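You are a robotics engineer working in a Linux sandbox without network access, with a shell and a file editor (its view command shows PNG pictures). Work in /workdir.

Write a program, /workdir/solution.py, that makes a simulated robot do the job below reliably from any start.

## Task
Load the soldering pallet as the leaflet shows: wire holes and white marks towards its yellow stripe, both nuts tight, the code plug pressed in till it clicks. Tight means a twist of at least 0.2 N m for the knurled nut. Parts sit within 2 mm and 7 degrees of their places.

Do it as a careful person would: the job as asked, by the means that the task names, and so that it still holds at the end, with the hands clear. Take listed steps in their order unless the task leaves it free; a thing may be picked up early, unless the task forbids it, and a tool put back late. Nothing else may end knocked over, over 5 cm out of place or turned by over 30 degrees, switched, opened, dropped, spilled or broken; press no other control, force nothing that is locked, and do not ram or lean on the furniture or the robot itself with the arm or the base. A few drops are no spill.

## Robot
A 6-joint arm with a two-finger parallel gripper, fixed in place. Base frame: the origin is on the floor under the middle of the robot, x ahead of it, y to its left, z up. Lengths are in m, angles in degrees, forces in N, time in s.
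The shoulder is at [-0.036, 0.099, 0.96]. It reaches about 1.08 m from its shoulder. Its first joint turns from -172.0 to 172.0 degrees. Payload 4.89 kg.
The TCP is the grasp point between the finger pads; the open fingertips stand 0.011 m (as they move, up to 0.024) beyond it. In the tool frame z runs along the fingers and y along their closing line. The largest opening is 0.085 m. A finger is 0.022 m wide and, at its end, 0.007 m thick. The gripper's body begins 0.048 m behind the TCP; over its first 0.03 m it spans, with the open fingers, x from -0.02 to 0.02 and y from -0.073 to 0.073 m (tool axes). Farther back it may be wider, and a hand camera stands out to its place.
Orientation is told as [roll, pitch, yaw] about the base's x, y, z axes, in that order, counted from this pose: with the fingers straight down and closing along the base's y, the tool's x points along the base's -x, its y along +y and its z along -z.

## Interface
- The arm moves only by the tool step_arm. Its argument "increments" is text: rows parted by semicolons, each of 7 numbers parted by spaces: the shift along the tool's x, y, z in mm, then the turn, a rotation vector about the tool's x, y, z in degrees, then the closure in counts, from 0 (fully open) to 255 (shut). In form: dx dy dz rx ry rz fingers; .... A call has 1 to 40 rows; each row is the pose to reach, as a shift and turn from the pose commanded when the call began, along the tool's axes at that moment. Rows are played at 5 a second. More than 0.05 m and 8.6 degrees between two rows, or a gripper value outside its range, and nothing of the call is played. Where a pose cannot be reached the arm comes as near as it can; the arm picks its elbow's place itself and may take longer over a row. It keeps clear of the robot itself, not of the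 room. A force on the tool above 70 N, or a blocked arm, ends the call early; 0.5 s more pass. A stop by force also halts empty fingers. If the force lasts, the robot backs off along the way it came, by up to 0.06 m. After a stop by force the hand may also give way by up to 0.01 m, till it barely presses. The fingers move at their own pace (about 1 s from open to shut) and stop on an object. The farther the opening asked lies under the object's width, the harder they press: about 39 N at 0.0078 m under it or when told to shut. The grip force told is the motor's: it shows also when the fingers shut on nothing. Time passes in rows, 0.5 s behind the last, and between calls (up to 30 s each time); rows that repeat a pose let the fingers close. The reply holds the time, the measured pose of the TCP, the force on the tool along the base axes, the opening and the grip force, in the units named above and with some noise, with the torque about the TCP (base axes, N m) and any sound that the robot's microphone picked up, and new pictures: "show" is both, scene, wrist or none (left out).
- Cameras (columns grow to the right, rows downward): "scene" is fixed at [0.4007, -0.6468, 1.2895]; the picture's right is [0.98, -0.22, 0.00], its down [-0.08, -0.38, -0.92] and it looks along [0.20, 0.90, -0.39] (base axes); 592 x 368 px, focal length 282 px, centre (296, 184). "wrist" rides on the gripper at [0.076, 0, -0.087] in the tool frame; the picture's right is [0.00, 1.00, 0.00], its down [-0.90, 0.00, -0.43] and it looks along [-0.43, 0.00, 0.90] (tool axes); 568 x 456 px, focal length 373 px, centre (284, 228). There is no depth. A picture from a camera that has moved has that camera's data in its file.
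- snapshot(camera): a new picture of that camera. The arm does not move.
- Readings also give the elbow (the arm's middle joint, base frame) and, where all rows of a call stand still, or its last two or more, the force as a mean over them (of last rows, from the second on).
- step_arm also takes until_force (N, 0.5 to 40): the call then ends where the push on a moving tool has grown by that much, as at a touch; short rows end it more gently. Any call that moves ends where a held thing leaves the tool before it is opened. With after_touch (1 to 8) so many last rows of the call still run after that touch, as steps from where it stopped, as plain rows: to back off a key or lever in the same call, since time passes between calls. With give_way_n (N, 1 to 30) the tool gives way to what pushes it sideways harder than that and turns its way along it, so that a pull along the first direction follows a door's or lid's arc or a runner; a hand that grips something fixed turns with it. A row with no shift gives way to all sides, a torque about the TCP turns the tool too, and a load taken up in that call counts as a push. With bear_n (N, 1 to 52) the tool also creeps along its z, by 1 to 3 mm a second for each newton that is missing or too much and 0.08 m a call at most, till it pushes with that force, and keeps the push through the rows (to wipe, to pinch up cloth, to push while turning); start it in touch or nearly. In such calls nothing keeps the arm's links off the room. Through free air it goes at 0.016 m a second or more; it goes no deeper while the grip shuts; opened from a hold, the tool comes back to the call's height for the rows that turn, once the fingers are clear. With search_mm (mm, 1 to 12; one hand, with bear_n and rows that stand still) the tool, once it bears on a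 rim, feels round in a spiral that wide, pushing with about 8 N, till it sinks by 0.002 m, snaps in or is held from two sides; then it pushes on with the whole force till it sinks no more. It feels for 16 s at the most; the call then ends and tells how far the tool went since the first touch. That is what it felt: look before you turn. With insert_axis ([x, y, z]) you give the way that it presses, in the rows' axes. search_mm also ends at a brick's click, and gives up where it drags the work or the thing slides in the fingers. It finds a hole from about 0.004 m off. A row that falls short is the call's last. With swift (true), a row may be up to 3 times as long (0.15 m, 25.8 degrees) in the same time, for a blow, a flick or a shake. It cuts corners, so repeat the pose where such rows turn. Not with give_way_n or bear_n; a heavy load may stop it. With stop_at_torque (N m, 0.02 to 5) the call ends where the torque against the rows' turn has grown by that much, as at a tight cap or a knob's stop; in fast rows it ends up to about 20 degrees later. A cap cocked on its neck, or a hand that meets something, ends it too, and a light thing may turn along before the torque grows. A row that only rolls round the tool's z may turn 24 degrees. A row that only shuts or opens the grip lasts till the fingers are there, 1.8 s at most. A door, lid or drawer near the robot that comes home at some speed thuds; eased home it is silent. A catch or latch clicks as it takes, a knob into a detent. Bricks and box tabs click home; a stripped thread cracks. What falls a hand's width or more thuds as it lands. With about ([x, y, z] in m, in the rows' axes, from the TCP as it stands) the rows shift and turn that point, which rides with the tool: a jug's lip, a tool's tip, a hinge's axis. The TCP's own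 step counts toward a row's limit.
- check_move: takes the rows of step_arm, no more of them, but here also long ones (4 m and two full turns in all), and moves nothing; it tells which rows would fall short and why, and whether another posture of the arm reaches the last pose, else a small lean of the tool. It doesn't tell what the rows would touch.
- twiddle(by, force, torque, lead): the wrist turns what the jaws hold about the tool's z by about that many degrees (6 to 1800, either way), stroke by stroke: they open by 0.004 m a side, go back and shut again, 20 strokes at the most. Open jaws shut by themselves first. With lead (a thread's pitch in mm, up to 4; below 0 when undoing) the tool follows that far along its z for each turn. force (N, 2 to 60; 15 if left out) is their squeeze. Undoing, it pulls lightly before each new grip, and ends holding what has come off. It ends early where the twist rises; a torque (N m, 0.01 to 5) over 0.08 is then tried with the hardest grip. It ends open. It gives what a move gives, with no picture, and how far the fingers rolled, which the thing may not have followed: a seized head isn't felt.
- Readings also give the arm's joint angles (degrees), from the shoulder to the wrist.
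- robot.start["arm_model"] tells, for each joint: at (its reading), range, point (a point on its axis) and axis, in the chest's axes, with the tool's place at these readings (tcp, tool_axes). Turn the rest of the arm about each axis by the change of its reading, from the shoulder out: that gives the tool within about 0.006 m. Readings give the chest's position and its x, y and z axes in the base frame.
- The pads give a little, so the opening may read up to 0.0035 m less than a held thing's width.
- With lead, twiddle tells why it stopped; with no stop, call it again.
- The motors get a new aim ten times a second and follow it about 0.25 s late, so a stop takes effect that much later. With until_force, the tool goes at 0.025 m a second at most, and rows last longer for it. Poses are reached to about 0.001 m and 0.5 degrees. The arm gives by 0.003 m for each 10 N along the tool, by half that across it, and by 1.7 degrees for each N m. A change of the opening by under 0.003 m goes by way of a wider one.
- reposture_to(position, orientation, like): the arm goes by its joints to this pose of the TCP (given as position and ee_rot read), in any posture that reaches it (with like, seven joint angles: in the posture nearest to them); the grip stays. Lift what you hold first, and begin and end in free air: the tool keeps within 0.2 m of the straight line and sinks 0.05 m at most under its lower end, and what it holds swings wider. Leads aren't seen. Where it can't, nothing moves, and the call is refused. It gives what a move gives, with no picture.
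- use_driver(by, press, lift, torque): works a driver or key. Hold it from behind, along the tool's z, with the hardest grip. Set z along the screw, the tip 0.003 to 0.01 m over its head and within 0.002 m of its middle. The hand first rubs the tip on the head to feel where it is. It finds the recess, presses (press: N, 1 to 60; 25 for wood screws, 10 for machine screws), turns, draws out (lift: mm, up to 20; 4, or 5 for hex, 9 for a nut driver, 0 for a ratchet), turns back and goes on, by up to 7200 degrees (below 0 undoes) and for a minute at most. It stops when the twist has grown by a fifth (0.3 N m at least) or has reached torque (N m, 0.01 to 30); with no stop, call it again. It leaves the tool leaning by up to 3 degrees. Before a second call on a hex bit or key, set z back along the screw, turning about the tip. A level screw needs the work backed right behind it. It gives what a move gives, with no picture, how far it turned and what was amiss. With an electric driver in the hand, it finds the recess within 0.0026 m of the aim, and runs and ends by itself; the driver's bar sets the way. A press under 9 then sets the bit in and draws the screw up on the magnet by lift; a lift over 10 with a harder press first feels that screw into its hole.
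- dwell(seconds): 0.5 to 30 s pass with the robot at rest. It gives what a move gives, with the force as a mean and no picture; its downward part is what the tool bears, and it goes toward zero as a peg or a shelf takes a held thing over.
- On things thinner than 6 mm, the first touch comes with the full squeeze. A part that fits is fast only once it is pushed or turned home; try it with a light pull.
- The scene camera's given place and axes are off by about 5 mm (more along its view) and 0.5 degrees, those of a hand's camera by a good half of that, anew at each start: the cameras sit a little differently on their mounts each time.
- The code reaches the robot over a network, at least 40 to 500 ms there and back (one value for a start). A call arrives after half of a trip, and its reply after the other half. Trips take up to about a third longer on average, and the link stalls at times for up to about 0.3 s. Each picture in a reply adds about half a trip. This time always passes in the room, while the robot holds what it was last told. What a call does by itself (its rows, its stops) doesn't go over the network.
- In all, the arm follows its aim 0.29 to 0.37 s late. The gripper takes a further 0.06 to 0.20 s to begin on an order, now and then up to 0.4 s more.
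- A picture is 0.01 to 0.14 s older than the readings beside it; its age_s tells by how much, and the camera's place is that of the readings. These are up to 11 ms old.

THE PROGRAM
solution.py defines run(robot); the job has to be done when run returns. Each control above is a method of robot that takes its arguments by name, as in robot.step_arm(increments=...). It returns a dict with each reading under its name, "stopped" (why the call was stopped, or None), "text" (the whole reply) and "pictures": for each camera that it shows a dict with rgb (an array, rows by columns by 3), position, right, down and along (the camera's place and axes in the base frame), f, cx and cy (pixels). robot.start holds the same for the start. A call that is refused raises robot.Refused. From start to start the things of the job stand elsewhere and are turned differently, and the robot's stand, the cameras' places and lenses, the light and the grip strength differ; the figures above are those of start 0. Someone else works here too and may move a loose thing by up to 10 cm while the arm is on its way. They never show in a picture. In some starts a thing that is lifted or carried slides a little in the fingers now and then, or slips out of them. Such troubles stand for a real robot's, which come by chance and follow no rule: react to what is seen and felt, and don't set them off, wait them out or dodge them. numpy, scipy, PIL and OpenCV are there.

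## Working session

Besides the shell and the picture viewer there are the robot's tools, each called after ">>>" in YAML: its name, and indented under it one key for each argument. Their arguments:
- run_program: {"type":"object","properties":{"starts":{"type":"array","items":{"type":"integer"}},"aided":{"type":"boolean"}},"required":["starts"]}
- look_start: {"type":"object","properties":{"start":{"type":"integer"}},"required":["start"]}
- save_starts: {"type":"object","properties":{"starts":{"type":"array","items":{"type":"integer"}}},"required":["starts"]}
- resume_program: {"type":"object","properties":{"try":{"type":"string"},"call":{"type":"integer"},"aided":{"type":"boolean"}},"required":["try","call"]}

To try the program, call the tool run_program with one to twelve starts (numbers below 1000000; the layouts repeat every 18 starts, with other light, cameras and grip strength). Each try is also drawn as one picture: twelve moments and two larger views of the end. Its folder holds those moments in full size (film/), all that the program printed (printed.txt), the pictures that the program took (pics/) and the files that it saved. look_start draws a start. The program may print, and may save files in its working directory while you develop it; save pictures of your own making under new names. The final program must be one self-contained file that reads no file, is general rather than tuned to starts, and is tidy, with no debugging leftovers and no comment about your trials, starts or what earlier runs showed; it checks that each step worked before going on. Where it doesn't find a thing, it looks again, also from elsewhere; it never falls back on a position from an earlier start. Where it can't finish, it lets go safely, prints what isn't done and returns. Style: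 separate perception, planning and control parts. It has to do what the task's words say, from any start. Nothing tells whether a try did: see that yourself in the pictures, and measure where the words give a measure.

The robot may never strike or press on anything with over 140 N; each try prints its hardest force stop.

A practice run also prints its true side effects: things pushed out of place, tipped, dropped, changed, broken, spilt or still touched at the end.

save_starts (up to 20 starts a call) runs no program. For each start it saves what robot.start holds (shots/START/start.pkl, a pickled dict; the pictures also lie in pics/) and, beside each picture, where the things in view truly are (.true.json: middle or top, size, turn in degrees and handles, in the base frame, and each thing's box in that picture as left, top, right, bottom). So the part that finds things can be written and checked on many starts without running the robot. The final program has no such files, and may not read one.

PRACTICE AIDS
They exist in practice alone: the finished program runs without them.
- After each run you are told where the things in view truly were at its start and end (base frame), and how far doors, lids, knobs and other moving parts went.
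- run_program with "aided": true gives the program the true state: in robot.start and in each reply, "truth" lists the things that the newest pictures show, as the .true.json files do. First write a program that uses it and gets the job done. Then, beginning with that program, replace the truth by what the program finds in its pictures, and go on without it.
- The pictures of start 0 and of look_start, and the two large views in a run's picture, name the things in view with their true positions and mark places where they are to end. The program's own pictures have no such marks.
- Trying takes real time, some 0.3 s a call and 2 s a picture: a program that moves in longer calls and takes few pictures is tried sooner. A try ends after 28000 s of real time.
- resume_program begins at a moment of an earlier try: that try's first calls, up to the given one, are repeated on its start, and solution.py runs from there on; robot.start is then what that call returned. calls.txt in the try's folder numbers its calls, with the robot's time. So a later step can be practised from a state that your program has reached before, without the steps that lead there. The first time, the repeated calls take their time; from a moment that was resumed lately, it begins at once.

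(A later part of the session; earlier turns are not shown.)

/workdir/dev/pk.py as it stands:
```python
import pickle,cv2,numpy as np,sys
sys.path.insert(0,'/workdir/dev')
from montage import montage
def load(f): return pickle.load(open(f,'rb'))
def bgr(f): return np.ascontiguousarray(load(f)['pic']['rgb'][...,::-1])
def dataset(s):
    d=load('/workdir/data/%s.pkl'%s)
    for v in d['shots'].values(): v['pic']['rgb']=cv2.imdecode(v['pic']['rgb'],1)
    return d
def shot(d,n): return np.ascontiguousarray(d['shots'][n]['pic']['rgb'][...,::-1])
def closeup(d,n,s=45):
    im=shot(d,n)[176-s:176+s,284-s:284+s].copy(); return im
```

```bash
cd /workdir; cat dev/runs.py dev/lib.py dev/t_refind.py | head -200; head -30 runs/024_start123/calls.txt | cut -c1-200; wc -l runs/024_start123/calls.txt; ls runs/024_start123/pics | head -5; cat runs/024_start123/pics/$(ls runs/024_start123/pics | grep json | sed -n 30p)
```

```text
from lib import *
import pickle,os
SH={s.name:s for s in (PALLET,TERMINAL,RELAY,BOARD,BAR,NUT,PLUG,LEAFLET,*FURNISHINGS)}
TN={'clamp bar':'clamp bar','board':'relay board','knurled nut':'knurled nut','screw terminal':'screw terminal','relay':'cube relay','code plug':'code plug','pallet':'soldering pallet'}
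def rundir(r): return sorted(glob.glob('/workdir/runs/*_start%s'%r))[-1] if str(r).isdigit() else '/workdir/runs/'+r
def load(r):
    d=rundir(r); V=pickle.load(open(d+'/views.pkl','rb'))
    if isinstance(V,dict): 
        fs=sorted(glob.glob(d+'/pics/*_wrist.png'),key=lambda f:int(os.path.basename(f).split('_')[0]))[1:]
        for v,f in zip(V['views'],fs): v['file']=f
        return V['views']
    return V
def calls(r): return pickle.load(open(rundir(r)+'/views.pkl','rb'))['calls']
def mkview(v,cam=None):
    p=dict(v['pic'])
    p['rgb']=cv2.imdecode(p['rgb'],1) if 'rgb' in p else cv2.imread(v['file'])[...,::-1]
    w=View(p,v['tool'],v['gap'],cam or Camera(v['mount'].copy(),v['gains'],v['light'])); return w
def things(v): return [Thing(SH[n],T.copy()) for n,T in v['things']]
def truth(v,shape,c):
    ts=[t for t in (v['truth'] or []) if t['name']==TN[shape.name]]
    return min(ts,key=lambda t:np.linalg.norm(c-t['centre'])) if ts else None
def mm(v): return '(%s)'%' '.join('%5.1f'%(x*1000) for x in v)
def rv(T): return '[%s]'%' '.join('%5.1f'%x for x in Rotation.from_matrix(T[:3,:3]).as_rotvec(degrees=True))
def tile(ims,n,path):
    h=max(i.shape[0] for i in ims); w=max(i.shape[1] for i in ims)
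    ims=[cv2.copyMakeBorder(i,0,h-i.shape[0],0,w-i.shape[1],0) for i in ims]; ims+=[ims[0]*0]*(-len(ims)%n)
    cv2.imwrite(path,np.vstack([np.hstack(ims[i:i+n]) for i in range(0,len(ims),n)]))
import sys,glob,time
sys.path.insert(0,'/workdir/dev')
from pk import *
exec(''.join(open(f).read() for f in sorted(glob.glob('/workdir/dev/src/*.py'))),globals())
SETS=[18,19,20,21,22,23,24,25,26,27,28,29,30,31,14,33,34,17]
def views_of(d):
    cam=Camera(); cam.balance(d['shots']['over0']['pic']['rgb'])
    return cam,{n:View(v['pic'],v['tool'],v['gap'],cam) for n,v in d['shots'].items()}
def paintmap(v):
    out=np.zeros(v.rgb.shape,np.float32)
    for n,c in dict(green=(0,200,0),gold=(0,200,255),red=(0,0,255),brown=(40,70,120),blue=(255,60,0),black=(120,0,120),grey=(90,90,90),metal=(165,165,165)).items():
        out+=v.paint(n)[...,None]*np.array(c,np.float32)
    return (np.clip(out,0,255)*(0.4+0.6*v.clear[...,None])).astype(np.uint8)
def bgrv(v): return np.ascontiguousarray(np.clip(v.rgb[...,::-1],0,255).astype(np.uint8))
def draw(v,shape,T,scale=1,crop=None,col=(255,0,255),im=None,matches=False):
    if im is None:
        im=bgrv(v)
        if scale!=1: im=cv2.resize(im,None,fx=scale,fy=scale,interpolation=cv2.INTER_CUBIC)
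    m=match_edges(shape,T,v,2)
    if m:
        px=v.project(apply(T,m.points))
        for p in px:
            q=((p+.5)*scale-.5)
            cv2.circle(im,(int(round(q[0]*8)),int(round(q[1]*8))),6,col,-1,cv2.LINE_AA,3)
    if crop:
        c=np.round((v.project(apply(T,shape.middle))+.5)*scale).astype(int); s=int(crop*scale)
        im=cv2.copyMakeBorder(im,s,s,s,s,0); c=np.clip(c,0,np.array(im.shape[1::-1])-2*s); im=im[c[1]:c[1]+2*s,c[0]:c[0]+2*s]
    return im
def tr(d,name): return [t for t in d['truth'] if t['name']==name]
def yawof(T): return np.degrees(np.arctan2(T[1,0],T[0,0]))
def rectify(v,T,origin,ex,ey,w,h,res=0.2):
    """plane patch in part frame (mm)"""
    u,vv=np.meshgrid(np.arange(w/res+1)*res,np.arange(h/res+1)*res)
    P=(np.array(origin)+u[...,None]*np.array(ex)+vv[...,None]*np.array(ey))*MM
    px=v.project(apply(T,P.reshape(-1,3))).reshape(u.shape+(2,))
    return lookup(v.rgb,px),lookup(v.clear,px)
def grid(im,x0,y0,res,step=5,flip=False):
    im=np.ascontiguousarray(np.clip(im[...,::-1],0,255).astype(np.uint8))
    for x in np.arange(np.ceil(x0/step)*step,x0+im.shape[1]*res,step):
        c=int(round((x-x0)/res)); cv2.line(im,(c,0),(c,6),(0,255,255),1); cv2.putText(im,'%d'%x,(c-8,18),0,.35,(0,255,255))
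    for y in np.arange(np.ceil(y0/step)*step,y0+im.shape[0]*res,step):
        c=int(round((y-y0)/res)); cv2.line(im,(0,c),(6,c),(0,255,255),1); cv2.putText(im,'%d'%y,(8,c+4),0,.35,(0,255,255))
    return im
from runs import *
import sys
def scene_at(V,n,drop=None):
    sc=Scene(); ts=things(V[n])
    sc.pallet=[t for t in ts if t.shape is PALLET][0]; sc.leaflets=[t for t in ts if t.shape is LEAFLET]
    for t in ts:
        if t.shape in (PALLET,LEAFLET): continue
        pl=[p for p in PLACES if p.shape is t.shape and p not in sc.loaded and np.linalg.norm((p.on(sc.pallet)-t.pose)[:2,3])<.0005]
        if pl: sc.loaded[pl[0]]=t
        else: sc.loose.append(t); t.merit=1.5
    cam=Camera(V[n]['mount'].copy(),V[n]['gains'],V[n]['light']); m=sc.pallet.pose[:2,3]
    sc.table=Tabletop(Chart([mkview(V[i],cam) for i in range(1,9)],m-[0.34,0.58],m+[0.22,0.42]))
    return sc,cam
CASES=[('013_start6',101,104),('013_start6',112,115),('013_start6',161,170),('013_start6',171,180),('013_start15',116,119),('013_start15',120,129),('013_start15',149,158),('013_start4',103,106),('013_start12',1,23),('013_start15',1,23)]
if __name__=='__main__':
  for k in map(int,sys.argv[1:]):
    r,a,b=CASES[k]; V=load(r); out=[]
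    for anyw in (True,):
        sc,cam=scene_at(V,b); vs=[mkview(V[i],cam) for i in range(a,b+1)]; old=list(sc.loose); t0=time.process_time()
        sc.take_stock(vs,anywhere=anyw)
        o=[]
        for t in sc.loose:
            if t not in old:
                ts=[x for x in (truth(V[i],t.shape,t.centre) for i in range(a,b+1)) if x] if t.shape in SIGNS else []
                o.append('%s %.2f at %s err %.0f'%(t.shape.name,t.merit,mm(t.centre-sc.pallet.pose[:3,3]),min([np.linalg.norm(t.centre-x['centre'])*1000 for x in ts],default=-1)))
        out.append('%s: %s miss %s %.0fs'%(anyw,o,[s.name for s in SIGNS if sc.missing(s)],time.process_time()-t0))
    print(k,r,a,b,'\n   '+'\n   '.join(out))
1 1.4 s step_arm
2 3.3 s step_arm
3 4.4 s step_arm
4 7.8 s step_arm
5 8.9 s step_arm
6 11.1 s step_arm
7 12.2 s step_arm
8 14.3 s step_arm
9 15.3 s step_arm
10 17.4 s step_arm
11 18.5 s step_arm
12 20.4 s step_arm
13 21.5 s step_arm
14 23.7 s step_arm
15 24.8 s step_arm
16 26.8 s step_arm
17 27.9 s step_arm
18 30.8 s step_arm
19 32.8 s step_arm
20 35.0 s step_arm
21 36.1 s step_arm
22 39.2 s step_arm
23 40.3 s step_arm
24 43.7 s step_arm
25 44.8 s step_arm
26 48.7 s step_arm
27 49.7 s step_arm
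28 52.2 s step_arm
29 53.3 s step_arm
30 87.3 s step_arm
1991 runs/024_start123/calls.txt
000_scene.json
000_scene.png
000_wrist.json
000_wrist.png
003_wrist.json
{"position": [0.6748, 0.1955, 0.9564], "right": [-0.9668, 0.2101, 0.1451], "down": [0.2527, 0.7051, 0.6626], "along": [0.0369, 0.6772, -0.7349], "f": 373.4, "cx": 284.0, "cy": 228.0, "age_s": 0.016}
```

```bash
cd /workdir; cat dev/debug.py; cat dev/mkresume.py; cat dev/resume.py | head -60; nproc
```

```text
# ---- dev only: logging
import pickle as _pk, time as _time, traceback as _tb, resource as _rs, sys as _sys
_LOG={'views':[],'calls':[]}; _CAP=[2400]; _F=[None]; _PROOF=[False]
_TN={'clamp bar':'clamp bar','board':'relay board','knurled nut':'knurled nut','screw terminal':'screw terminal','relay':'cube relay','code plug':'code plug','pallet':'soldering pallet'}
_J=[None]; _print=print
def _say(*a): _print('%6.0f'%_J[0].worker.arm.reply['clock'],*a,flush=True,file=_F[0])
def print(*a):
    if _sys.exc_info()[0] not in (None,Setback): _say('UNFORESEEN',_tb.format_exc()); _print('UNFORESEEN')
    _say('!!',*a); _print('%.0f'%_J[0].worker.arm.reply['clock'],*[str(x)[:150] for x in a])
def _mm(v): return '(%s)'%' '.join('%.1f'%(x*1000) for x in v)
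def _rv(T): return '[%s]'%' '.join('%.1f'%x for x in Rotation.from_matrix(T[:3,:3]).as_rotvec(degrees=True))
def _truth(shape,T):
    ts=[t for t in (_J[0].worker.arm.reply.get('truth') or []) if t['name']==_TN.get(shape.name)]
    if not ts: return ''
    c=apply(T,shape.middle); t=min(ts,key=lambda t:np.linalg.norm(c-t['centre']))
    return ' true:%s tilt %s/%.0f yaw %s/%.1f'%(_mm(c-t['centre']),t.get('tilt'),angle(T[:3,2],Z),t.get('yaw'),np.degrees(np.arctan2(T[1,0],T[0,0])))
def _wrap(owner,name,after=None,before=None):
    f=getattr(owner,name) if not isinstance(owner,dict) else owner[name]
    def g(*a,**k):
        if before: before(*a,**k)
        r=f(*a,**k)
        if after: after(r,*a,**k)
        return r
    if isinstance(owner,dict): owner[name]=g
    else: setattr(owner,name,g)
def _view(r,w):
    p=dict(w.arm.reply['pictures']['wrist']); p.pop('rgb'); r.n=len(_LOG['views'])
    _LOG['views'].append(_pk.dumps(dict(pic=p,call=len(_LOG['calls']),tool=r.tool,gap=r.gap,mount=w.camera.mount.copy(),gains=w.camera.gains,light=w.camera.table_light,truth=w.arm.reply.get('truth'),held=w.held and (w.held.shape.name,w.held.pose.copy()),things=[(t.shape.name,t.pose.copy()) for t in w.scene.things],clock=w.arm.reply['clock'])))
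_wrap(Worker,'view',_view)
G=globals()
def _setup(robot): pass
_wrap(G,'identify',lambda r,t,v,s:_say('identify',t.shape.name,'v%s'%[x.n for x in v],'lead %.2f'%r[1],*(('e%.2f a%.2f'%(r[0].edges,r[0].area),'at',_mm(apply(r[0].pose,t.shape.middle)-_J[0].scene.pallet.pose[:3,3]),'tilt %.0f'%angle(r[0].pose[:3,2],Z),_truth(t.shape,r[0].pose)) if r[0] else ('NONE',_truth(t.shape,t.pose)))))
_wrap(G,'find_in_hand',lambda r,h,v:_say(' in hand v%d e%.2f a%.2f moved'%(v.n,r.edges,r.area),_mm(apply(r.pose,h.shape.middle)-h.centre),_rv(r.pose@inverse(h.pose)),'gap %.1f'%(v.gap*1000),_truth(h.shape,v.tool@r.pose)))
def _plan(w,part,p):
    _say(' pick','D' if p.pallet is not None else 'A%.0f'%angle(p.end[:3,2],Z),'SKIM'*bool(p.skims),'c%.1f w%.0f tip%s tilt %.0f>%.0f play %.0f/%.0f'%(p.cost,p.width*1000,_mm(apply(p.grip,fingertip(p.width)*Z)),angle((p.start@p.grip)[:3,2],-Z),angle((p.end@p.grip)[:3,2],-Z),p.play*1000,p.end_play*1000))
_wrap(Worker,'pick_up',lambda r,w,part,p:_say(' lifted gap %.1f grip %.0f'%(w.arm.gap*1000,w.arm.reply['grip_force'])),_plan)
_SEAT=[None]
_wrap(Worker,'bring_to',lambda r,w,p:_SEAT.__setitem__(0,r))
def _state(w):
    s=''
    if w.held and _SEAT[0] is not None:
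        D=inverse(_J[0].scene.pallet.pose)[:3,:3]; T=w.arm.pose@w.held.pose; s='off%s %s'%(_mm(D@(T-_SEAT[0])[:3,3]),_rv(pose(D)@T@inverse(_SEAT[0])@pose(D.T)))
    return s+' F%s gap %.1f'%(np.round(w.arm.reply['wrist_force'],1).tolist(),w.arm.gap*1000)
def _extra(t): return ' | '.join(l for l in t.split('\n') if l and not any(l.startswith(k) for k in ('clock','position','ee_rot','wrist_','finger_gap','grip_force','joint ang','elbow','chest','mean force','truth','joints allow','stopped')))[:200]
_wrap(Worker,'bring_to',lambda r,w,p:_say(' over',_state(w)))
_wrap(Arm,'feel',lambda r,a,*x,**k:r and _say('  touch',_sys._getframe(2).f_code.co_name,_state(_J[0].worker),'short %.1f'%(distance(a.pose,x[0])*1000),'' if 'changed by as much' in str(a.reply['stopped']) else a.reply['stopped']))
_wrap(Arm,'bear',lambda r,a,*x,**k:_say('  bear',x,_state(_J[0].worker),str(a.reply['stopped'])[:14],_extra(a.reply['text'])))
_wrap(Arm,'ease_off',lambda r,a:_say('  eased',_state(_J[0].worker)))
def _nuts(w):
    if 'truth' not in w.arm.robot.start: return
    keep=w.arm.reply; w.view(); ts=w.arm.reply.get('truth') or []; w.arm.reply=keep
    _say('   truth',[(t['name'][-3:],round(t['centre'][1],3),t['foot_top_z'][0],t['yaw'],t['tilt']) for t in ts if t['name'] in('knurled nut','clamp bar') and t['centre'][2]>.772])
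_wrap(Arm,'spin',lambda r,a,*x,**k:k and _say('  spin',['%.0f'%v for v in x],k['stop_at_torque'],'rolled %.0f z %.1f roll %.0f'%(r,(a.pose[2,3]-TABLE)*1000,a.roll),_state(_J[0].worker),'T %.2f grip %.0f'%(a.reply['wrist_torque'][2],a.reply['grip_force']),str(a.reply['stopped'])[:34]))
_wrap(Worker,'screw',lambda r,w,*a:_nuts(w))
_wrap(Worker,'tighten',lambda r,w,*a:_nuts(w))
_wrap(Worker,'start_nut',lambda r,w,p,s:(_say('  started',r),_nuts(w)),lambda w,p,s:_nuts(w))
_wrap(Worker,'press_home',lambda r,w,p,s:_say('  press home',r))
_wrap(Worker,'let_go',lambda r,w,p:_SEAT.__setitem__(0,None),lambda w,p:_say(' let go',_state(w)))
_wrap(Worker,'pick_up',None,lambda w,*a:_SEAT.__setitem__(0,None))
_call0=Arm._call
class _Cap(BaseException): pass
def _call1(self,control,**k):
    if self.reply['clock']>_CAP[0]: raise _Cap()
    aim=self.aim.copy(); _call0(self,control,**k); r=self.reply
    _LOG['calls'].append(_pk.dumps(dict(control=control,args=k,aim=aim,pose=self.pose,reply={a:b for a,b in r.items() if a not in('pictures','truth')})))
    for key in r:
        if key not in _KEYS and r[key] is not None and not key.startswith('stopped in row'): _say('  KEY',key,r[key])
    if r['stopped'] and not any(w in r['stopped'] for w in ('changed by as much','it sank and bears','the torque grew')): _say('  STOP',r['stopped'],np.round(r['wrist_force'],1).tolist())
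_KEYS=['hardest press of base, trunk or arm so far','stops so far','stopped','text','clock','position','ee_rot','wrist_force','wrist_torque','finger_gap','grip_force','joint angles','elbow','chest position','chest axes','pictures','truth','mean force','fingers rolled','strokes',"joints allow a turn about the tool's z of",'the tool went since the first touch']
Arm._call=_call1
_mp=Scene.move_pallet
def _mp1(s,T):
    d=inverse(s.pallet.pose)@T
    if distance(d,pose())>.0003 or turn_between(d,pose())>.12: _say('  pallet moved',_mm(d[:3,3]),_rv(d))
    _mp(s,T)
Scene.move_pallet=_mp1
_wrap(Scene,'take_stock',lambda r,s,v,**k:_say('stock v%d-%d'%(v[0].n,v[-1].n),' '.join('%s:%.2f'%(t.shape.name.split()[-1],t.merit) for t in s.loose if t.shape in SIGNS),'missing',[sh.name for sh in SIGNS if s.missing(sh)]+[sh.name for sh in FURNISHINGS if not s.parts(sh)]))
_wrap(G,'still_there',lambda r,t,v,s,*x:(not r or len(v)==1 and _LAST[0].score<1.1) and _say('  still there' if r else '  GONE',t.shape.name,[x.n for x in v],'e%.2f a%.2f view %.2f'%(_LAST[0].edges,_LAST[0].area,_LAST[0].in_view),_mm(apply(_LAST[0].pose,t.shape.middle)-t.centre),_truth(t.shape,t.pose)))
_ref=refine
def refine(shape,T,views,*a,**k):
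    f=_ref(shape,T,views,*a,**k); _LAST[0]=f
    if _sys._getframe(1).f_code.co_name=='follow_pallet' and f.edges<.6: _say('  pallet e%.2f'%f.edges,[v.n for v in views])
    return f
_LAST=[None]
def _sip(r,place,pal,views,scr):
    f=r or _LAST[0]; T=place.on(pal)
    _say(' in place' if r else ' NOT in place',place.shape.name,'v%s'%[v.n for v in views],'e%.2f a%.2f w%.2f'%(f.edges,f.area,f.in_view),_mm((inverse(T)@f.pose)[:3,3]),_rv(inverse(T)@f.pose),_truth(place.shape,T))
_wrap(G,'seen_in_place',_sip)
def _proof(j):
    w=j.worker; a=w.arm
    for place in NUT_PLACES:
        if place not in j.scene.loaded: continue
        w.reach_nut(j.scene.loaded[place]); _nuts(w); a.set_opening(0); T=a.pose.copy(); t0=a.reply['wrist_torque'][2]
        a.play(a.aim@pose(turn(Z,np.arange(1,31)*.5)),stop_at_torque=.22)
        _say('   proof turned %.1f torque %.2f>%.2f grip %.0f'%(turn_between(T,a.pose),t0,a.reply['wrist_torque'][2],a.reply['grip_force']),a.reply['stopped'])
        a.set_opening(.04); _nuts(w); w.rise()
def run(robot):
    t0=_time.process_time(); _F[0]=open('log.txt','w'); j=Job(robot); _J[0]=j; _setup(robot)
    try:
        j.run()
        if _PROOF[0]: _proof(j)
    except _Cap: print('CAP')
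    except Exception: _say(_tb.format_exc()); _print(_tb.format_exc()[-600:])
    finally:
        _pk.dump({k:[_pk.loads(x) for x in v] for k,v in _LOG.items()},open('views.pkl','wb')); print('cpu %.0f s, %d views, %d MB'%(_time.process_time()-t0,len(_LOG['views']),_rs.getrusage(0).ru_maxrss//1024)); _F[0].close()
# usage: mkresume.py run view call  -> resume.py, a harness that restores the belief logged at that view
from runs import *
import base64,zlib,t_refind
r,n=sys.argv[1],int(sys.argv[2]); V=load(r); sc,cam=t_refind.scene_at(V,n)
st=pickle.load(open('/workdir/shots/%s/start.pkl'%r.split('start')[1],'rb'))
D=dict(model=st['arm_model'],cam=list(map(float,st['pictures']['scene']['position'])),pallet=sc.pallet.pose.tolist(),leaf=[t.pose.tolist() for t in sc.leaflets],
 loose=[(t.shape.name,t.pose.tolist()) for t in sc.loose if t.shape.name!=sys.argv[3] or t.centre[2]<TABLE+.03 and angle(t.pose[:3,2],Z)<20 and sys.argv[3]!='code plug'],loaded=[(PLACES.index(p),t.pose.tolist()) for p,t in sc.loaded.items()],
 mount=cam.mount.tolist(),gains=np.asarray(cam.gains).tolist(),light=float(cam.table_light),low=list(map(float,sc.table.low)),high=list(map(float,sc.table.high)),
 bare=base64.b64encode(zlib.compress(sc.table.bare.astype(np.uint8).tobytes())).decode(),extent=base64.b64encode(zlib.compress(sc.table.extent.astype(np.uint8).tobytes())).decode(),shape=sc.table.bare.shape,focus=list(map(float,V[n]['tool'][:3,3])),pl=sys.argv[3])
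open('resume.py','w').write('''

import base64 as _b64, zlib as _zl
_D=%r
_run0=run
def run(robot):
    robot.start.setdefault('arm_model',_D['model']); robot.start['pictures']={'scene':{'position':_D['cam']}}; _run0(robot)
def _setup(robot):
    _CAP[0]=robot.start['clock']+900; j=_J[0]; sc=j.scene; SH={s.name:s for s in (*SIGNS,*FURNISHINGS)}; A=np.array
    sc.pallet=Thing(PALLET,A(_D['pallet'])); sc.leaflets=[Thing(LEAFLET,A(T)) for T in _D['leaf']]; sc.loose=[Thing(SH[n],A(T),1.5) for n,T in _D['loose']]
    sc.loaded={PLACES[i]:Thing(PLACES[i].shape,A(T),1.5,PLACES[i].shape is NUT) for i,T in _D['loaded']}
    c=j.worker.camera; c.mount=A(_D['mount']); c.gains=A(_D['gains']); c.table_light=_D['light']
    tb=Tabletop.__new__(Tabletop); Grid.__init__(tb,A(_D['low']),A(_D['high']))
    for k in ('bare','extent'): setattr(tb,k,np.frombuffer(_zl.decompress(_b64.b64decode(_D[k])),np.uint8).reshape(_D['shape']).copy())
    sc.table=tb; j.focus=A(robot.start['position']); j.sweeps=1
    if _D['pl']=='screw terminal': G['STAGES']=(TERMINAL_PLACES,)
    j.recover()
'''%D)
print([t[0] for t in D['loose']],len(D['loaded']))


import base64 as _b64, zlib as _zl
_D={'model': {'at': [-5.55, 4.5, 0.0, 102.28, 106.76, 90.02, -5.53], 'range': [[-170.0, 170.0], [-95.0, 112.0], [0.0, 0.0], [2.0, 164.0], [-66.0, 273.0], [-170.0, 170.0], [-175.0, 175.0]], 'point': [[0.06, 0.0, 0.0], [0.0733, 0.1374, 0.0], [0.0733, 0.1374, 0.0], [0.0939, 0.0037, 0.4237], [0.4674, -0.0325, 0.3105], [0.4797, 0.0939, 0.3105], [0.5792, 0.0842, 0.2104]], 'axis': [[0.0, 0.0, 1.0], [0.0967, 0.9953, 0.0], [0.0, 0.0, 0.0], [0.0967, 0.9953, 0.0], [-0.0967, -0.9953, 0.0], [-0.9953, 0.0967, 0.0004], [-0.0005, -0.0003, -1.0]], 'slides': [False, False, False, False, False, False, False], 'tcp': [0.5791, 0.0841, 0.0684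], 'tool_axes': [[-1.0, 0.0003, 0.0005], [0.0003, 1.0, -0.0003], [-0.0005, -0.0003, -1.0]]}, 'cam': [0.0492, -0.6473, 1.2887], 'pallet': [[0.00015220190514138307, 0.9999999884172833, 1.1762745346424306e-07, 0.6247675985814], [-0.9999999884172773, 0.00015220190512243658, 1.6105230880651834e-07, 0.3847321492398181], [1.6103440381858314e-07, -1.1765196457002476e-07, 0.9999999999999799, 0.7400000038999335], [0.0, 0.0, 0.0, 1.0]], 'leaf': [[[0.011937334998155762, 0.9999287474781093, -3.702050954054901e-10, 0.773267189850885], [-0.9999287474781097, 0.011937334998155774, 4.980822381624968e-09, 0.3728157994696239], [4.984886747711073e-09, 3.107209720230586e-10, 0.9999999999999996, 0.7400000003365643], [0.0, 0.0, 0.0, 1.0]], [[0.2759649574712801, 0.9611676972557255, 4.469680081213535e-11, 0.832844354303965], [-0.9611676972557258, 0.27596495747127997, 3.5458019653444834e-10, -0.11363761413726141], [3.284762802602746e-10, -1.4081282996808483e-10, 0.9999999999999994, 0.7399999999989114], [0.0, 0.0, 0.0, 1.0]]], 'loose': [('clamp parts block', [[-0.08291053614945852, -0.9965569943537647, -7.56635359098851e-09, 0.5794943682681322], [0.996556994353764, -0.08291053614945862, 1.9985582318352003e-08, 0.16566212672493325], [-2.0544102278511846e-08, -5.883287247579619e-09, 0.9999999999999993, 0.7399999959068676], [0.0, 0.0, 0.0, 1.0]]), ('flat parts block', [[-0.0004902755238572292, -0.9999998798149481, 1.7118446539977586e-08, 0.5542896653978652], [0.9999998798149482, -0.0004902755238569647, 1.5439645819419366e-08, 0.6070521775767374], [-1.5431251208459634e-08, 1.7126014163038505e-08, 0.9999999999999997, 0.7400000001905433], [0.0, 0.0, 0.0, 1.0]]), ('board rest', [[0.0003027071901297476, 0.9999999541841771, 1.0030900312727077e-08, 0.48508196312491225], [-0.9999999541841773, 0.0003027071901298369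, -8.924255834695869e-09, 0.3851134220995077], [-8.927291851471883e-09, -1.0028198416745409e-08, 0.9999999999999996, 0.7399999994282754], [0.0, 0.0, 0.0, 1.0]]), ('plug carton', [[0.09117394861223654, 0.9958349818591702, 2.0185002186977402e-10, 0.4420066440132236], [-0.9958349818591703, 0.09117394861223657, -6.672182798125785e-09, 0.025081609110654764], [-6.6627964992539885e-09, 4.073199387008114e-10, 1.0000000000000004, 0.73999999885862], [0.0, 0.0, 0.0, 1.0]]), ('board case', [[0.9947806441131936, 0.10203661155555609, 1.2612621535897473e-08, 0.7050761261131439], [-0.10203661155555595, 0.9947806441131936, -6.3428837962228744e-09, 0.009938531821256055], [-1.319399814549326e-08, 5.02282886398611e-09, 0.9999999999999998, 0.739999998458956], [0.0, 0.0, 0.0, 1.0]])], 'loaded': [(4, [[0.00015220190514144747, 0.9999999884172852, 1.1762745346424288e-07, 0.6397676000544433], [-0.99999998841727, 0.00015220190512236985, 1.6105230880651424e-07, 0.38473443452312733], [1.6103440381858364e-07, -1.176519645700237e-07, 0.9999999999999661, 0.7540000021351536], [0.0, 0.0, 0.0, 1.0]]), (3, [[0.00015220190514144747, 0.9999999884172852, 1.1762745346424288e-07, 0.6397566415172733], [-0.99999998841727, 0.00015220190512236985, 1.6105230880651424e-07, 0.456734433689171], [1.6103440381858364e-07, -1.176519645700237e-07, 0.9999999999999661, 0.7539999905406768], [0.0, 0.0, 0.0, 1.0]]), (1, [[0.00015220190514144747, 0.9999999884172852, 1.1762745346424288e-07, 0.6037676004714212], [-0.99999998841727, 0.00015220190512236985, 1.6105230880651424e-07, 0.38472895525454304], [1.6103440381858364e-07, -1.176519645700237e-07, 0.9999999999999661, 0.7540000063706244], [0.0, 0.0, 0.0, 1.0]]), (5, [[0.00015220190514144747, 0.9999999884172852, 1.1762745346424288e-07, 0.6397785585916136], [-0.99999998841727, 0.00015220190512236985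, 1.6105230880651424e-07, 0.31273443535708406], [1.6103440381858364e-07, -1.176519645700237e-07, 0.9999999999999661, 0.7540000137296305], [0.0, 0.0, 0.0, 1.0]]), (0, [[0.00015220190514144747, 0.9999999884172852, 1.1762745346424288e-07, 0.6037566419342505], [-0.99999998841727, 0.00015220190512236985, 1.6105230880651424e-07, 0.45672895442058664], [1.6103440381858364e-07, -1.176519645700237e-07, 0.9999999999999661, 0.7539999947761473], [0.0, 0.0, 0.0, 1.0]]), (2, [[0.00015220190514144747, 0.9999999884172852, 1.1762745346424288e-07, 0.6037785590085909], [-0.99999998841727, 0.00015220190512236985, 1.6105230880651424e-07, 0.3127289560884996], [1.6103440381858364e-07, -1.176519645700237e-07, 0.9999999999999661, 0.7540000179651014], [0.0, 0.0, 0.0, 1.0]]), (6, [[0.00015220190514145037, 0.9999999884172842, 1.176274534642431e-07, 0.624756643690681], [-0.9999999884172709, 0.00015220190512236757, 1.6105230880651527e-07, 0.45673215339848344], [1.6103440381858277e-07, -1.1765196457002338e-07, 0.9999999999999664, 0.770999992305455], [0.0, 0.0, 0.0, 1.0]]), (7, [[0.00015220190514145037, 0.9999999884172842, 1.176274534642431e-07, 0.6247676022278507], [-0.9999999884172709, 0.00015220190512236757, 1.6105230880651527e-07, 0.38473215423243995], [1.6103440381858277e-07, -1.1765196457002338e-07, 0.9999999999999664, 0.771000003899932], [0.0, 0.0, 0.0, 1.0]]), (8, [[0.00015220190514145037, 0.9999999884172842, 1.176274534642431e-07, 0.624778560765021], [-0.9999999884172709, 0.00015220190512236757, 1.6105230880651527e-07, 0.31273215506639607], [1.6103440381858277e-07, -1.1765196457002338e-07, 0.9999999999999664, 0.7710000154944092], [0.0, 0.0, 0.0, 1.0]]), (9, [[0.00015220190514145154, 0.9999999884172834, 1.1762745346424317e-07, 0.6197676024739689], [-0.9999999884172716, 0.0001522019051223666, 1.610523088065161e-07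, 0.3847313934805981], [1.6103440381858232e-07, -1.1765196457002337e-07, 0.9999999999999666, 0.772600004488192], [0.0, 0.0, 0.0, 1.0]]), (10, [[0.00015220190514145235, 0.9999999884172793, 1.1762745346424264e-07, 0.61974873087492], [-0.9999999884172669, 0.00015220190512236508, 1.6105230880651657e-07, 0.5087313940035174], [1.610344038185809e-07, -1.1765196457002325e-07, 0.999999999999965, 0.7844806790829301], [0.0, 0.0, 0.0, 1.0]]), (11, [[0.00015220190514138307, 0.9999999884172833, 1.1762745346424306e-07, 0.6197864769217355], [-0.9999999884172773, 0.00015220190512243658, 1.6105230880651834e-07, 0.26073139684948304], [1.6103440381858314e-07, -1.1765196457002476e-07, 0.9999999999999799, 0.7841898813371123], [0.0, 0.0, 0.0, 1.0]])], 'mount': [[0.0051960016400874305, -0.9042088168951936, -0.42705903223787556, 0.07773014187479864], [0.9999780299604403, 0.006456101375782127, -0.001502781242355423, -0.002659236971631729], [0.004115964454773617, -0.4270418412802429, 0.904222497305053, -0.0872381791898268], [0.0, 0.0, 0.0, 1.0]], 'gains': [0.9477736949920654, 0.9681945443153381, 1.096436619758606], 'light': 150.44378662109375, 'low': [0.28476759858139994, -0.19526785076018188], 'high': [0.8447675985813999, 0.8047321492398181], 'bare': 'eJzt3Nl22zgQBFDp/396zng8lgg20Au6sBBVTxZBNQo3iu0oTl4v5r+8L5ndZp3QRQ5d5NBFDl3k0EUOXeTQRQ5d5NBFDl3k0EUOXeTQRQ5d5NBFDl3k0EUOXeTQRcybLmLoIuZNFyklC11+cmOhy7+5s9DlJbLQRUI51qWCcbCLLnKki5XlLBezClnI4mChC1n4cqmELGLOYPH3P4Ll5T/CES7+M5hZ6PJAGf8RPC77yrhP4GPZVsZ9gPNcbCc40MVyhDNU/H83eAaL/y8Hz2RRj3Loy0U9zMEsreP4WJ7mUj/Q4Sy1I53B0j6m+wmPcbEczSeBZBkG3XHkCS4I6sZOW7EMgQGzJJ8Bo93YCAmTdwyQdjl8ZMDN90TJaK6V31MlwwW2wZDz59dGuww5fn5tc326pO4w4OyA1o76dMncAn5wRGlf/QNdcFuAj40pTZeM8nRJ3AN6aFBnb3e65O2BPDOqs7c6XfL2AB4Z1tnb/CgX8B6wAwM70yWnN13y9kCdF9nZW3tDFrrkdXbXpkvaHpjDYjuP+DFhxFHBlUf8UDngoOjKO7gkDEtjaS2CXZQfwPENi1bW/xuZhE1SjzDIRZ8y1iVzVrKLdkvKJou7mIYgNnmCywuwiXKC1M+6z3Gp7rKyi/YJqOska7gYhzTvaY4InqB6FPe8W92wi+u2dpP4CWonCUz8mjrCBZS2S+fUB7gk/Bub+9RnuvRPfYKL+rk9MPUZLj8P7qsdU/d3eYkXw3We5eKqbZq6r4vtCJChdInMn8xiOgJk6OYukKEbu0CGbusCGbqlS/OvaDpnbu1y/y43ZeT+LoDQRQ5d5EBchp8iP3SRQxc5CJfhhwAkwaX/TaAFk+Hy1u/YLikuX6OGFQcn0eVRoYucMS77gQ5x2fCVRhc5w1ySe6MzxIWfXx4Tusihixy6yCGLHLrIoYscusghixy6yKGLHLrIoYscusihixy6yKGLnGSXxxDmujznZZbqkiC7Ska77EI00WVpojVc1jNaz2UNoqVdHFtnJ7UcRsRd41gXY51VXDCHT6t3rstP6KKELvXQpRa6yKFLJXSRQxc5dJFDFznTXTDH6k2MhS50oct36CKHLnLoIocucugihy5y/BR0+fwDw9szsjdZLua6/1+JHOZBLu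Itn49zNtnPRbslZRO6bMdCFzmWtgmnoYtvG7o82uUlrndss7PL5eLhLpVb6CLfcvzvo8otdNFuydnmKS58vci3ID7vrglDFzkul69HOdusK7OEy4I8K7msJKQXK64OcZmPtIHLFKTdXAYBGXa9Xg3WynepF86IYZvr1WAPqEmrPV1qGeOyzOeXULrrivd8P9zT5f/QpZFI2xNcLjGWPc7FmKqLcMPxLnt+nU5N1YW/j+giRDzS90O6FBfLZbq8/x67WR7t8vfYz3KGC18vgsv9htNd+P1u7fsX+YZDXdA/z7BVdnXRt+7r9CCXV/WOzvnmAnTZyaV+R+98Y4EFXAxb00XemS7ivp2lHuLSvqN3g8/DeoMlXZT1/g2KQU6UGS719fKj4AbS4VAu3YTafq/Lr23PBgNdEqaod2JdMO/vJozRXb5vtZQydPQdwe2SMcaxX5qL+xBnuPgP4XQZ8vvocqullNrRe4QTXdwsy3w96s0MF32seULs0KGKrgPEXLS55gGRE4cbtldTXJTx1mf6jtpbTVvHuxh/H7n2ckZthXSJv2Ce7RKfIvR07Ryppt6wosv9V9PVRK9m7j7f5frn23LZ1UStZu++gMvl/bNy3dVEqebp3u3SM2Woi7d9h0vvlPK2u4uxiKGgekOeS+WpTpfrlWLdVsTSUL0hzaV1f9SlXDcVUTaY51JZM01or5uKtDcY7dJ80jNdvHvenmscc5KLZ879pturzlTF1FG9IcclY47iYu5iKhk+xSSXUqKx7M5DXIrH3SxQl8pM/6DKjPqFpV1qQ3Eu9T8vuYNzqU7NchGG1lb9wbvE3tEx1Ban/n3oUmgfW73Bc5z6XIiLd4AWutQ32NRF+Ly7gUv9D81pLvKvQrqLesNyLq/ro0wYnEv1C3WiS88I6wYdDWpD5LnJLtWRAQ1pB71B/3HsE80zqjM9AK0dek7haoNwCX/ird78EJfPVygPS2O/J7l8LxqKNL/oPMjlsmooYnNJ+Tqd5XK9vzVDuivSRN/Bfwq0i+FX83qTv4m+Q+AU81y+H5fLriaNtfgpfC6GkcYR1wvlsqtIYy16iGku1wvlsqtIs2TwEPkuxhHXK8WypUj1j3DvnV3ay5YixpbK8jAX44j2sqWItaWynOSSNaO9bBhirqks00VeXtlF/5bHm+VcrKWLx63lSIa7aCPNIyqPpAuB7Ovykh58rljm2FoGDjHV5fKKuS9bBplqtlfXc7lcuC1b5tiKttbwLu7G1yvt5VBa1bAuXY3by9HR5S67uwTer7NsMs7Fy1ibUV4pdoiOvk6pjsK6CM8yDbnv9XWhj1zo2V4FurinyC4/lxxNrD2Dp8h3Ucfc7opVMfaMnoIuo1y0Obd78lm2dWlPtZ3d1jN8CrrQxXOK9VxsR7f2vFx2nGI9l9TXy2Xc78frukjf18FcPjN/P1jYpfmFOmah1LS2n+xS/lExFaZSawuX1+2Cq0l/TXOyNrTNaA3tMbG2tCdrR9MM8UIOy1Ncvt+2Od2luHJddUOILT2V13exveen7+BuvaJLsWw6vLJDoDfYxTbjcqF9KHcqNX4vI1wy3uAtb3thXO6l3CBTXcqnmKv4Stq6A12MI6QHf1c+Hzs0lJZYF324bcL1Ybn++djm4C65qkvxuFh3CARL5rv8HiPRpYTY8ftdw9amp7aXPUV85eAu9b1Nz2wvu4p4utHlkS77vf9i2Nv2zOuVctnVxF4N6qJ9T22rfZ94OZQdobbBaJa39i21sXY58XomD0Nlg+Euys622sWF8kguB3GD4S7azrYnFxeKwY4qznaLu5RXirmOKs52MJf+MZLL6zrcCeGtONDFcaa6i7OKtyPSpfXMNBePgbnkeJfromlEecF37kjJoS7Som3E9YL5xLYUFUe7yKvWEV8PzQc25lax8hDhktFamRXe5z73+tDnkv7LprTWN+5z8TQ4xcXbYE2XFsygBke7OD0OcQmqrONy+XqK3HZ1l/v650bgtovBWFwAnehi3XYxFw2GLpWNQZ02c1FuQG27oMus0EUOXeTQRQ5d5NBFDl0qoYscuoiJsjzdha+XSugihy6V0EUOXSqhSyV0kUOXSugihy6VzHUZQt31Q0MQl8BwQItYgI3yMUI1YsEVyqeI9QgF2CcdItgjFGCfdIhgj1CAdfIlgkUiQdbJpwgWCQRZJ58iWCQQZJ18imCRQKB90imCPWLB9UFoRHrEguuD0Ij0iAXYB8ER6REKsA+CI9IjFGAfBEekRyi4PgiNSI9YcH0QGpEeseD6IDQiPWLB9UFoRHrEguuD0Ij0iAXXB6ER6RELrA8CI9IjGFgfBEakRzCwPgiMSI9gYH0QGJEewcD6IDAiPYKB9UFgRHoEA+uDwIj0CAbWB4ER6RFMvI9WDo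Ah9sAk3Eetly1R6bGYi94v16HWYzEXQ8FMhWqPdV1a/9EGMHRp9qCL3IMuco91XdImh3qs5vK+XRjLsprL7YlZg71Z1uWt1MunqBVZzCV3sDc4kVB92GBvcCKh+qi57gBJAv1Rc/3BiUT6o+b6gxOJ9EfN9QcnEumPmusPTiTSHzXXH5xIpD9ssDcwj1h93GRcj1hW67NK6CLH53IODF3k0EUOXeQ4XY6BoYscusjxupwCQxc5dJHjdjkExu9yBkzA5QiYiMuV5pl+QRe33m6Bukgwm2CNdWmBrZVJLsvDYF32fcHQRc5gF8PPia+R0S6Gf1iwRMa7qD+BtkToImeGyw4wdJEzxWUDmDku76+1NYEmuXz+dWTrpomZxPLHodw2LbNcLvvjj+nObBf+Pqo2QB8xlOksi4Yu34FqGFjWJBujYvkqvVTms7yV5TmZ76LDTclslmXfzJzMsu5fl8xleTtuHZulXBaCmaqyrAtaxckyFeb77Y7JLOu4DNGIs8BglMlLqYhthPVOkr9RviKomKq2nuYYZdtrBZaQyfWZ5mFWl+Zf1YxJnEX4/3b6XdpzcAy1o8WKjHNBnV85mZ/k8nTDuLfpjYranOxjm08W7VHcHDq0sOt8F4ZhGIZhGIZhGIZhGOaefwCx+h6N', 'extent': 'eJzt0DEBACAABCHtX9oCt/wsROCcxf3G1OLFi5fkpXlpXpqX5qV5aV6al+aleWlempfmpXlpXpqX5qV5aV6al+aleWlempfmpXlpXpqX5qV5aV6al+aleWlempfmpXlpXpqX5qV5aV6al+aleWlempfmpXlpXpqX5qV5aV6al+aleWlempfmpXlpXpqX5qV5aV6al+aleWlempfmpXlpXpqX5qV5aV6al+aleWlempfmpXlpXpqX5qV5aV6al+aleWlempfmpXlpXpqX5qV5aV6al+aleWlempfmpXlpXpqX5qV5aV6al+aleWlempfmpXlpXpqX5qV5aV6al+aleWlempfmpXlpXpqX5qV5aV6al+aleWlempfmpXlpXpqX5qV5aV6al+aleWlempfmpXlpXpqX5qV5aV6al+aleWlempfmpXlpXpqX5qV5aV6al+aleWlempfmpXlpXpqX5qV5aV6al+aleWlempfmpXlpXpqX5qV5aV6al+aleWlempfmpXlpXpqX5qV5aV6al+aleWlempfmpXlpXpqX5qV5aV6al+aleWlempfmpXlpXpqX5qV5aV6al+aleWlempfmpXlpXpqX5qV5aV6al+aleWlempfmpXlpXpqX5qV5aV6al+aleWlempfmpXlpXpqX5qV5aV6al+aleWlempfmpXlpXpqX5qV5aV6al+aleWlempfmpXlpXpqX5qV5aV6al+aleWlempfmpXlpXpqX5qV5aV6al+aleWlempfmpXlpXpqX5qV5aV6al+aleWlempfmpXlpXpqX5qV5aV6al+aleWlempfmpXlpXpqX5qV5aV6al+aleWlempfmpXlpXpqX5qV5aV6al+aleWlempfmpXlpXpqX5qV5aV6al+aleWlempfmpXlpXpqX5qV5aV6al+aleWlempfmpXlpXpqX5qV5aV6al+aleWlempfmpXlpXpqX5qV5aV6al+aleWlempfmpXlpXpqX5qV5aV6al+aleWlempfmpXlpXpqX5qV5aV6al+aleWlempfmpXlpXpqX5qV5aV6al+aleWlempfmpXlpXpqX5qV5aV6al+aleWlempfmpXlpXpqX5qV5aV6al+aleWlempfmpXlpXpqX5qV5aV6al+aleWlempe2vQAAAACwelarung=',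 'shape': (500, 280), 'focus': [0.6561, 0.2488, 0.8465], 'pl': 'code plug'}
_run0=run
def run(robot):
    robot.start.setdefault('arm_model',_D['model']); robot.start['pictures']={'scene':{'position':_D['cam']}}; _run0(robot)
def _setup(robot):
    _CAP[0]=robot.start['clock']+900; j=_J[0]; sc=j.scene; SH={s.name:s for s in (*SIGNS,*FURNISHINGS)}; A=np.array
    sc.pallet=Thing(PALLET,A(_D['pallet'])); sc.leaflets=[Thing(LEAFLET,A(T)) for T in _D['leaf']]; sc.loose=[Thing(SH[n],A(T),1.5) for n,T in _D['loose']]
    sc.loaded={PLACES[i]:Thing(PLACES[i].shape,A(T),1.5,PLACES[i].shape is NUT) for i,T in _D['loaded']}
    c=j.worker.camera; c.mount=A(_D['mount']); c.gains=A(_D['gains']); c.table_light=_D['light']
    tb=Tabletop.__new__(Tabletop); Grid.__init__(tb,A(_D['low']),A(_D['high']))
    for k in ('bare','extent'): setattr(tb,k,np.frombuffer(_zl.decompress(_b64.b64decode(_D[k])),np.uint8).reshape(_D['shape']).copy())
    sc.table=tb; j.focus=A(robot.start['position']); j.sweeps=1
    if _D['pl']=='screw terminal': G['STAGES']=(TERMINAL_PLACES,)
    j.recover()
2
```

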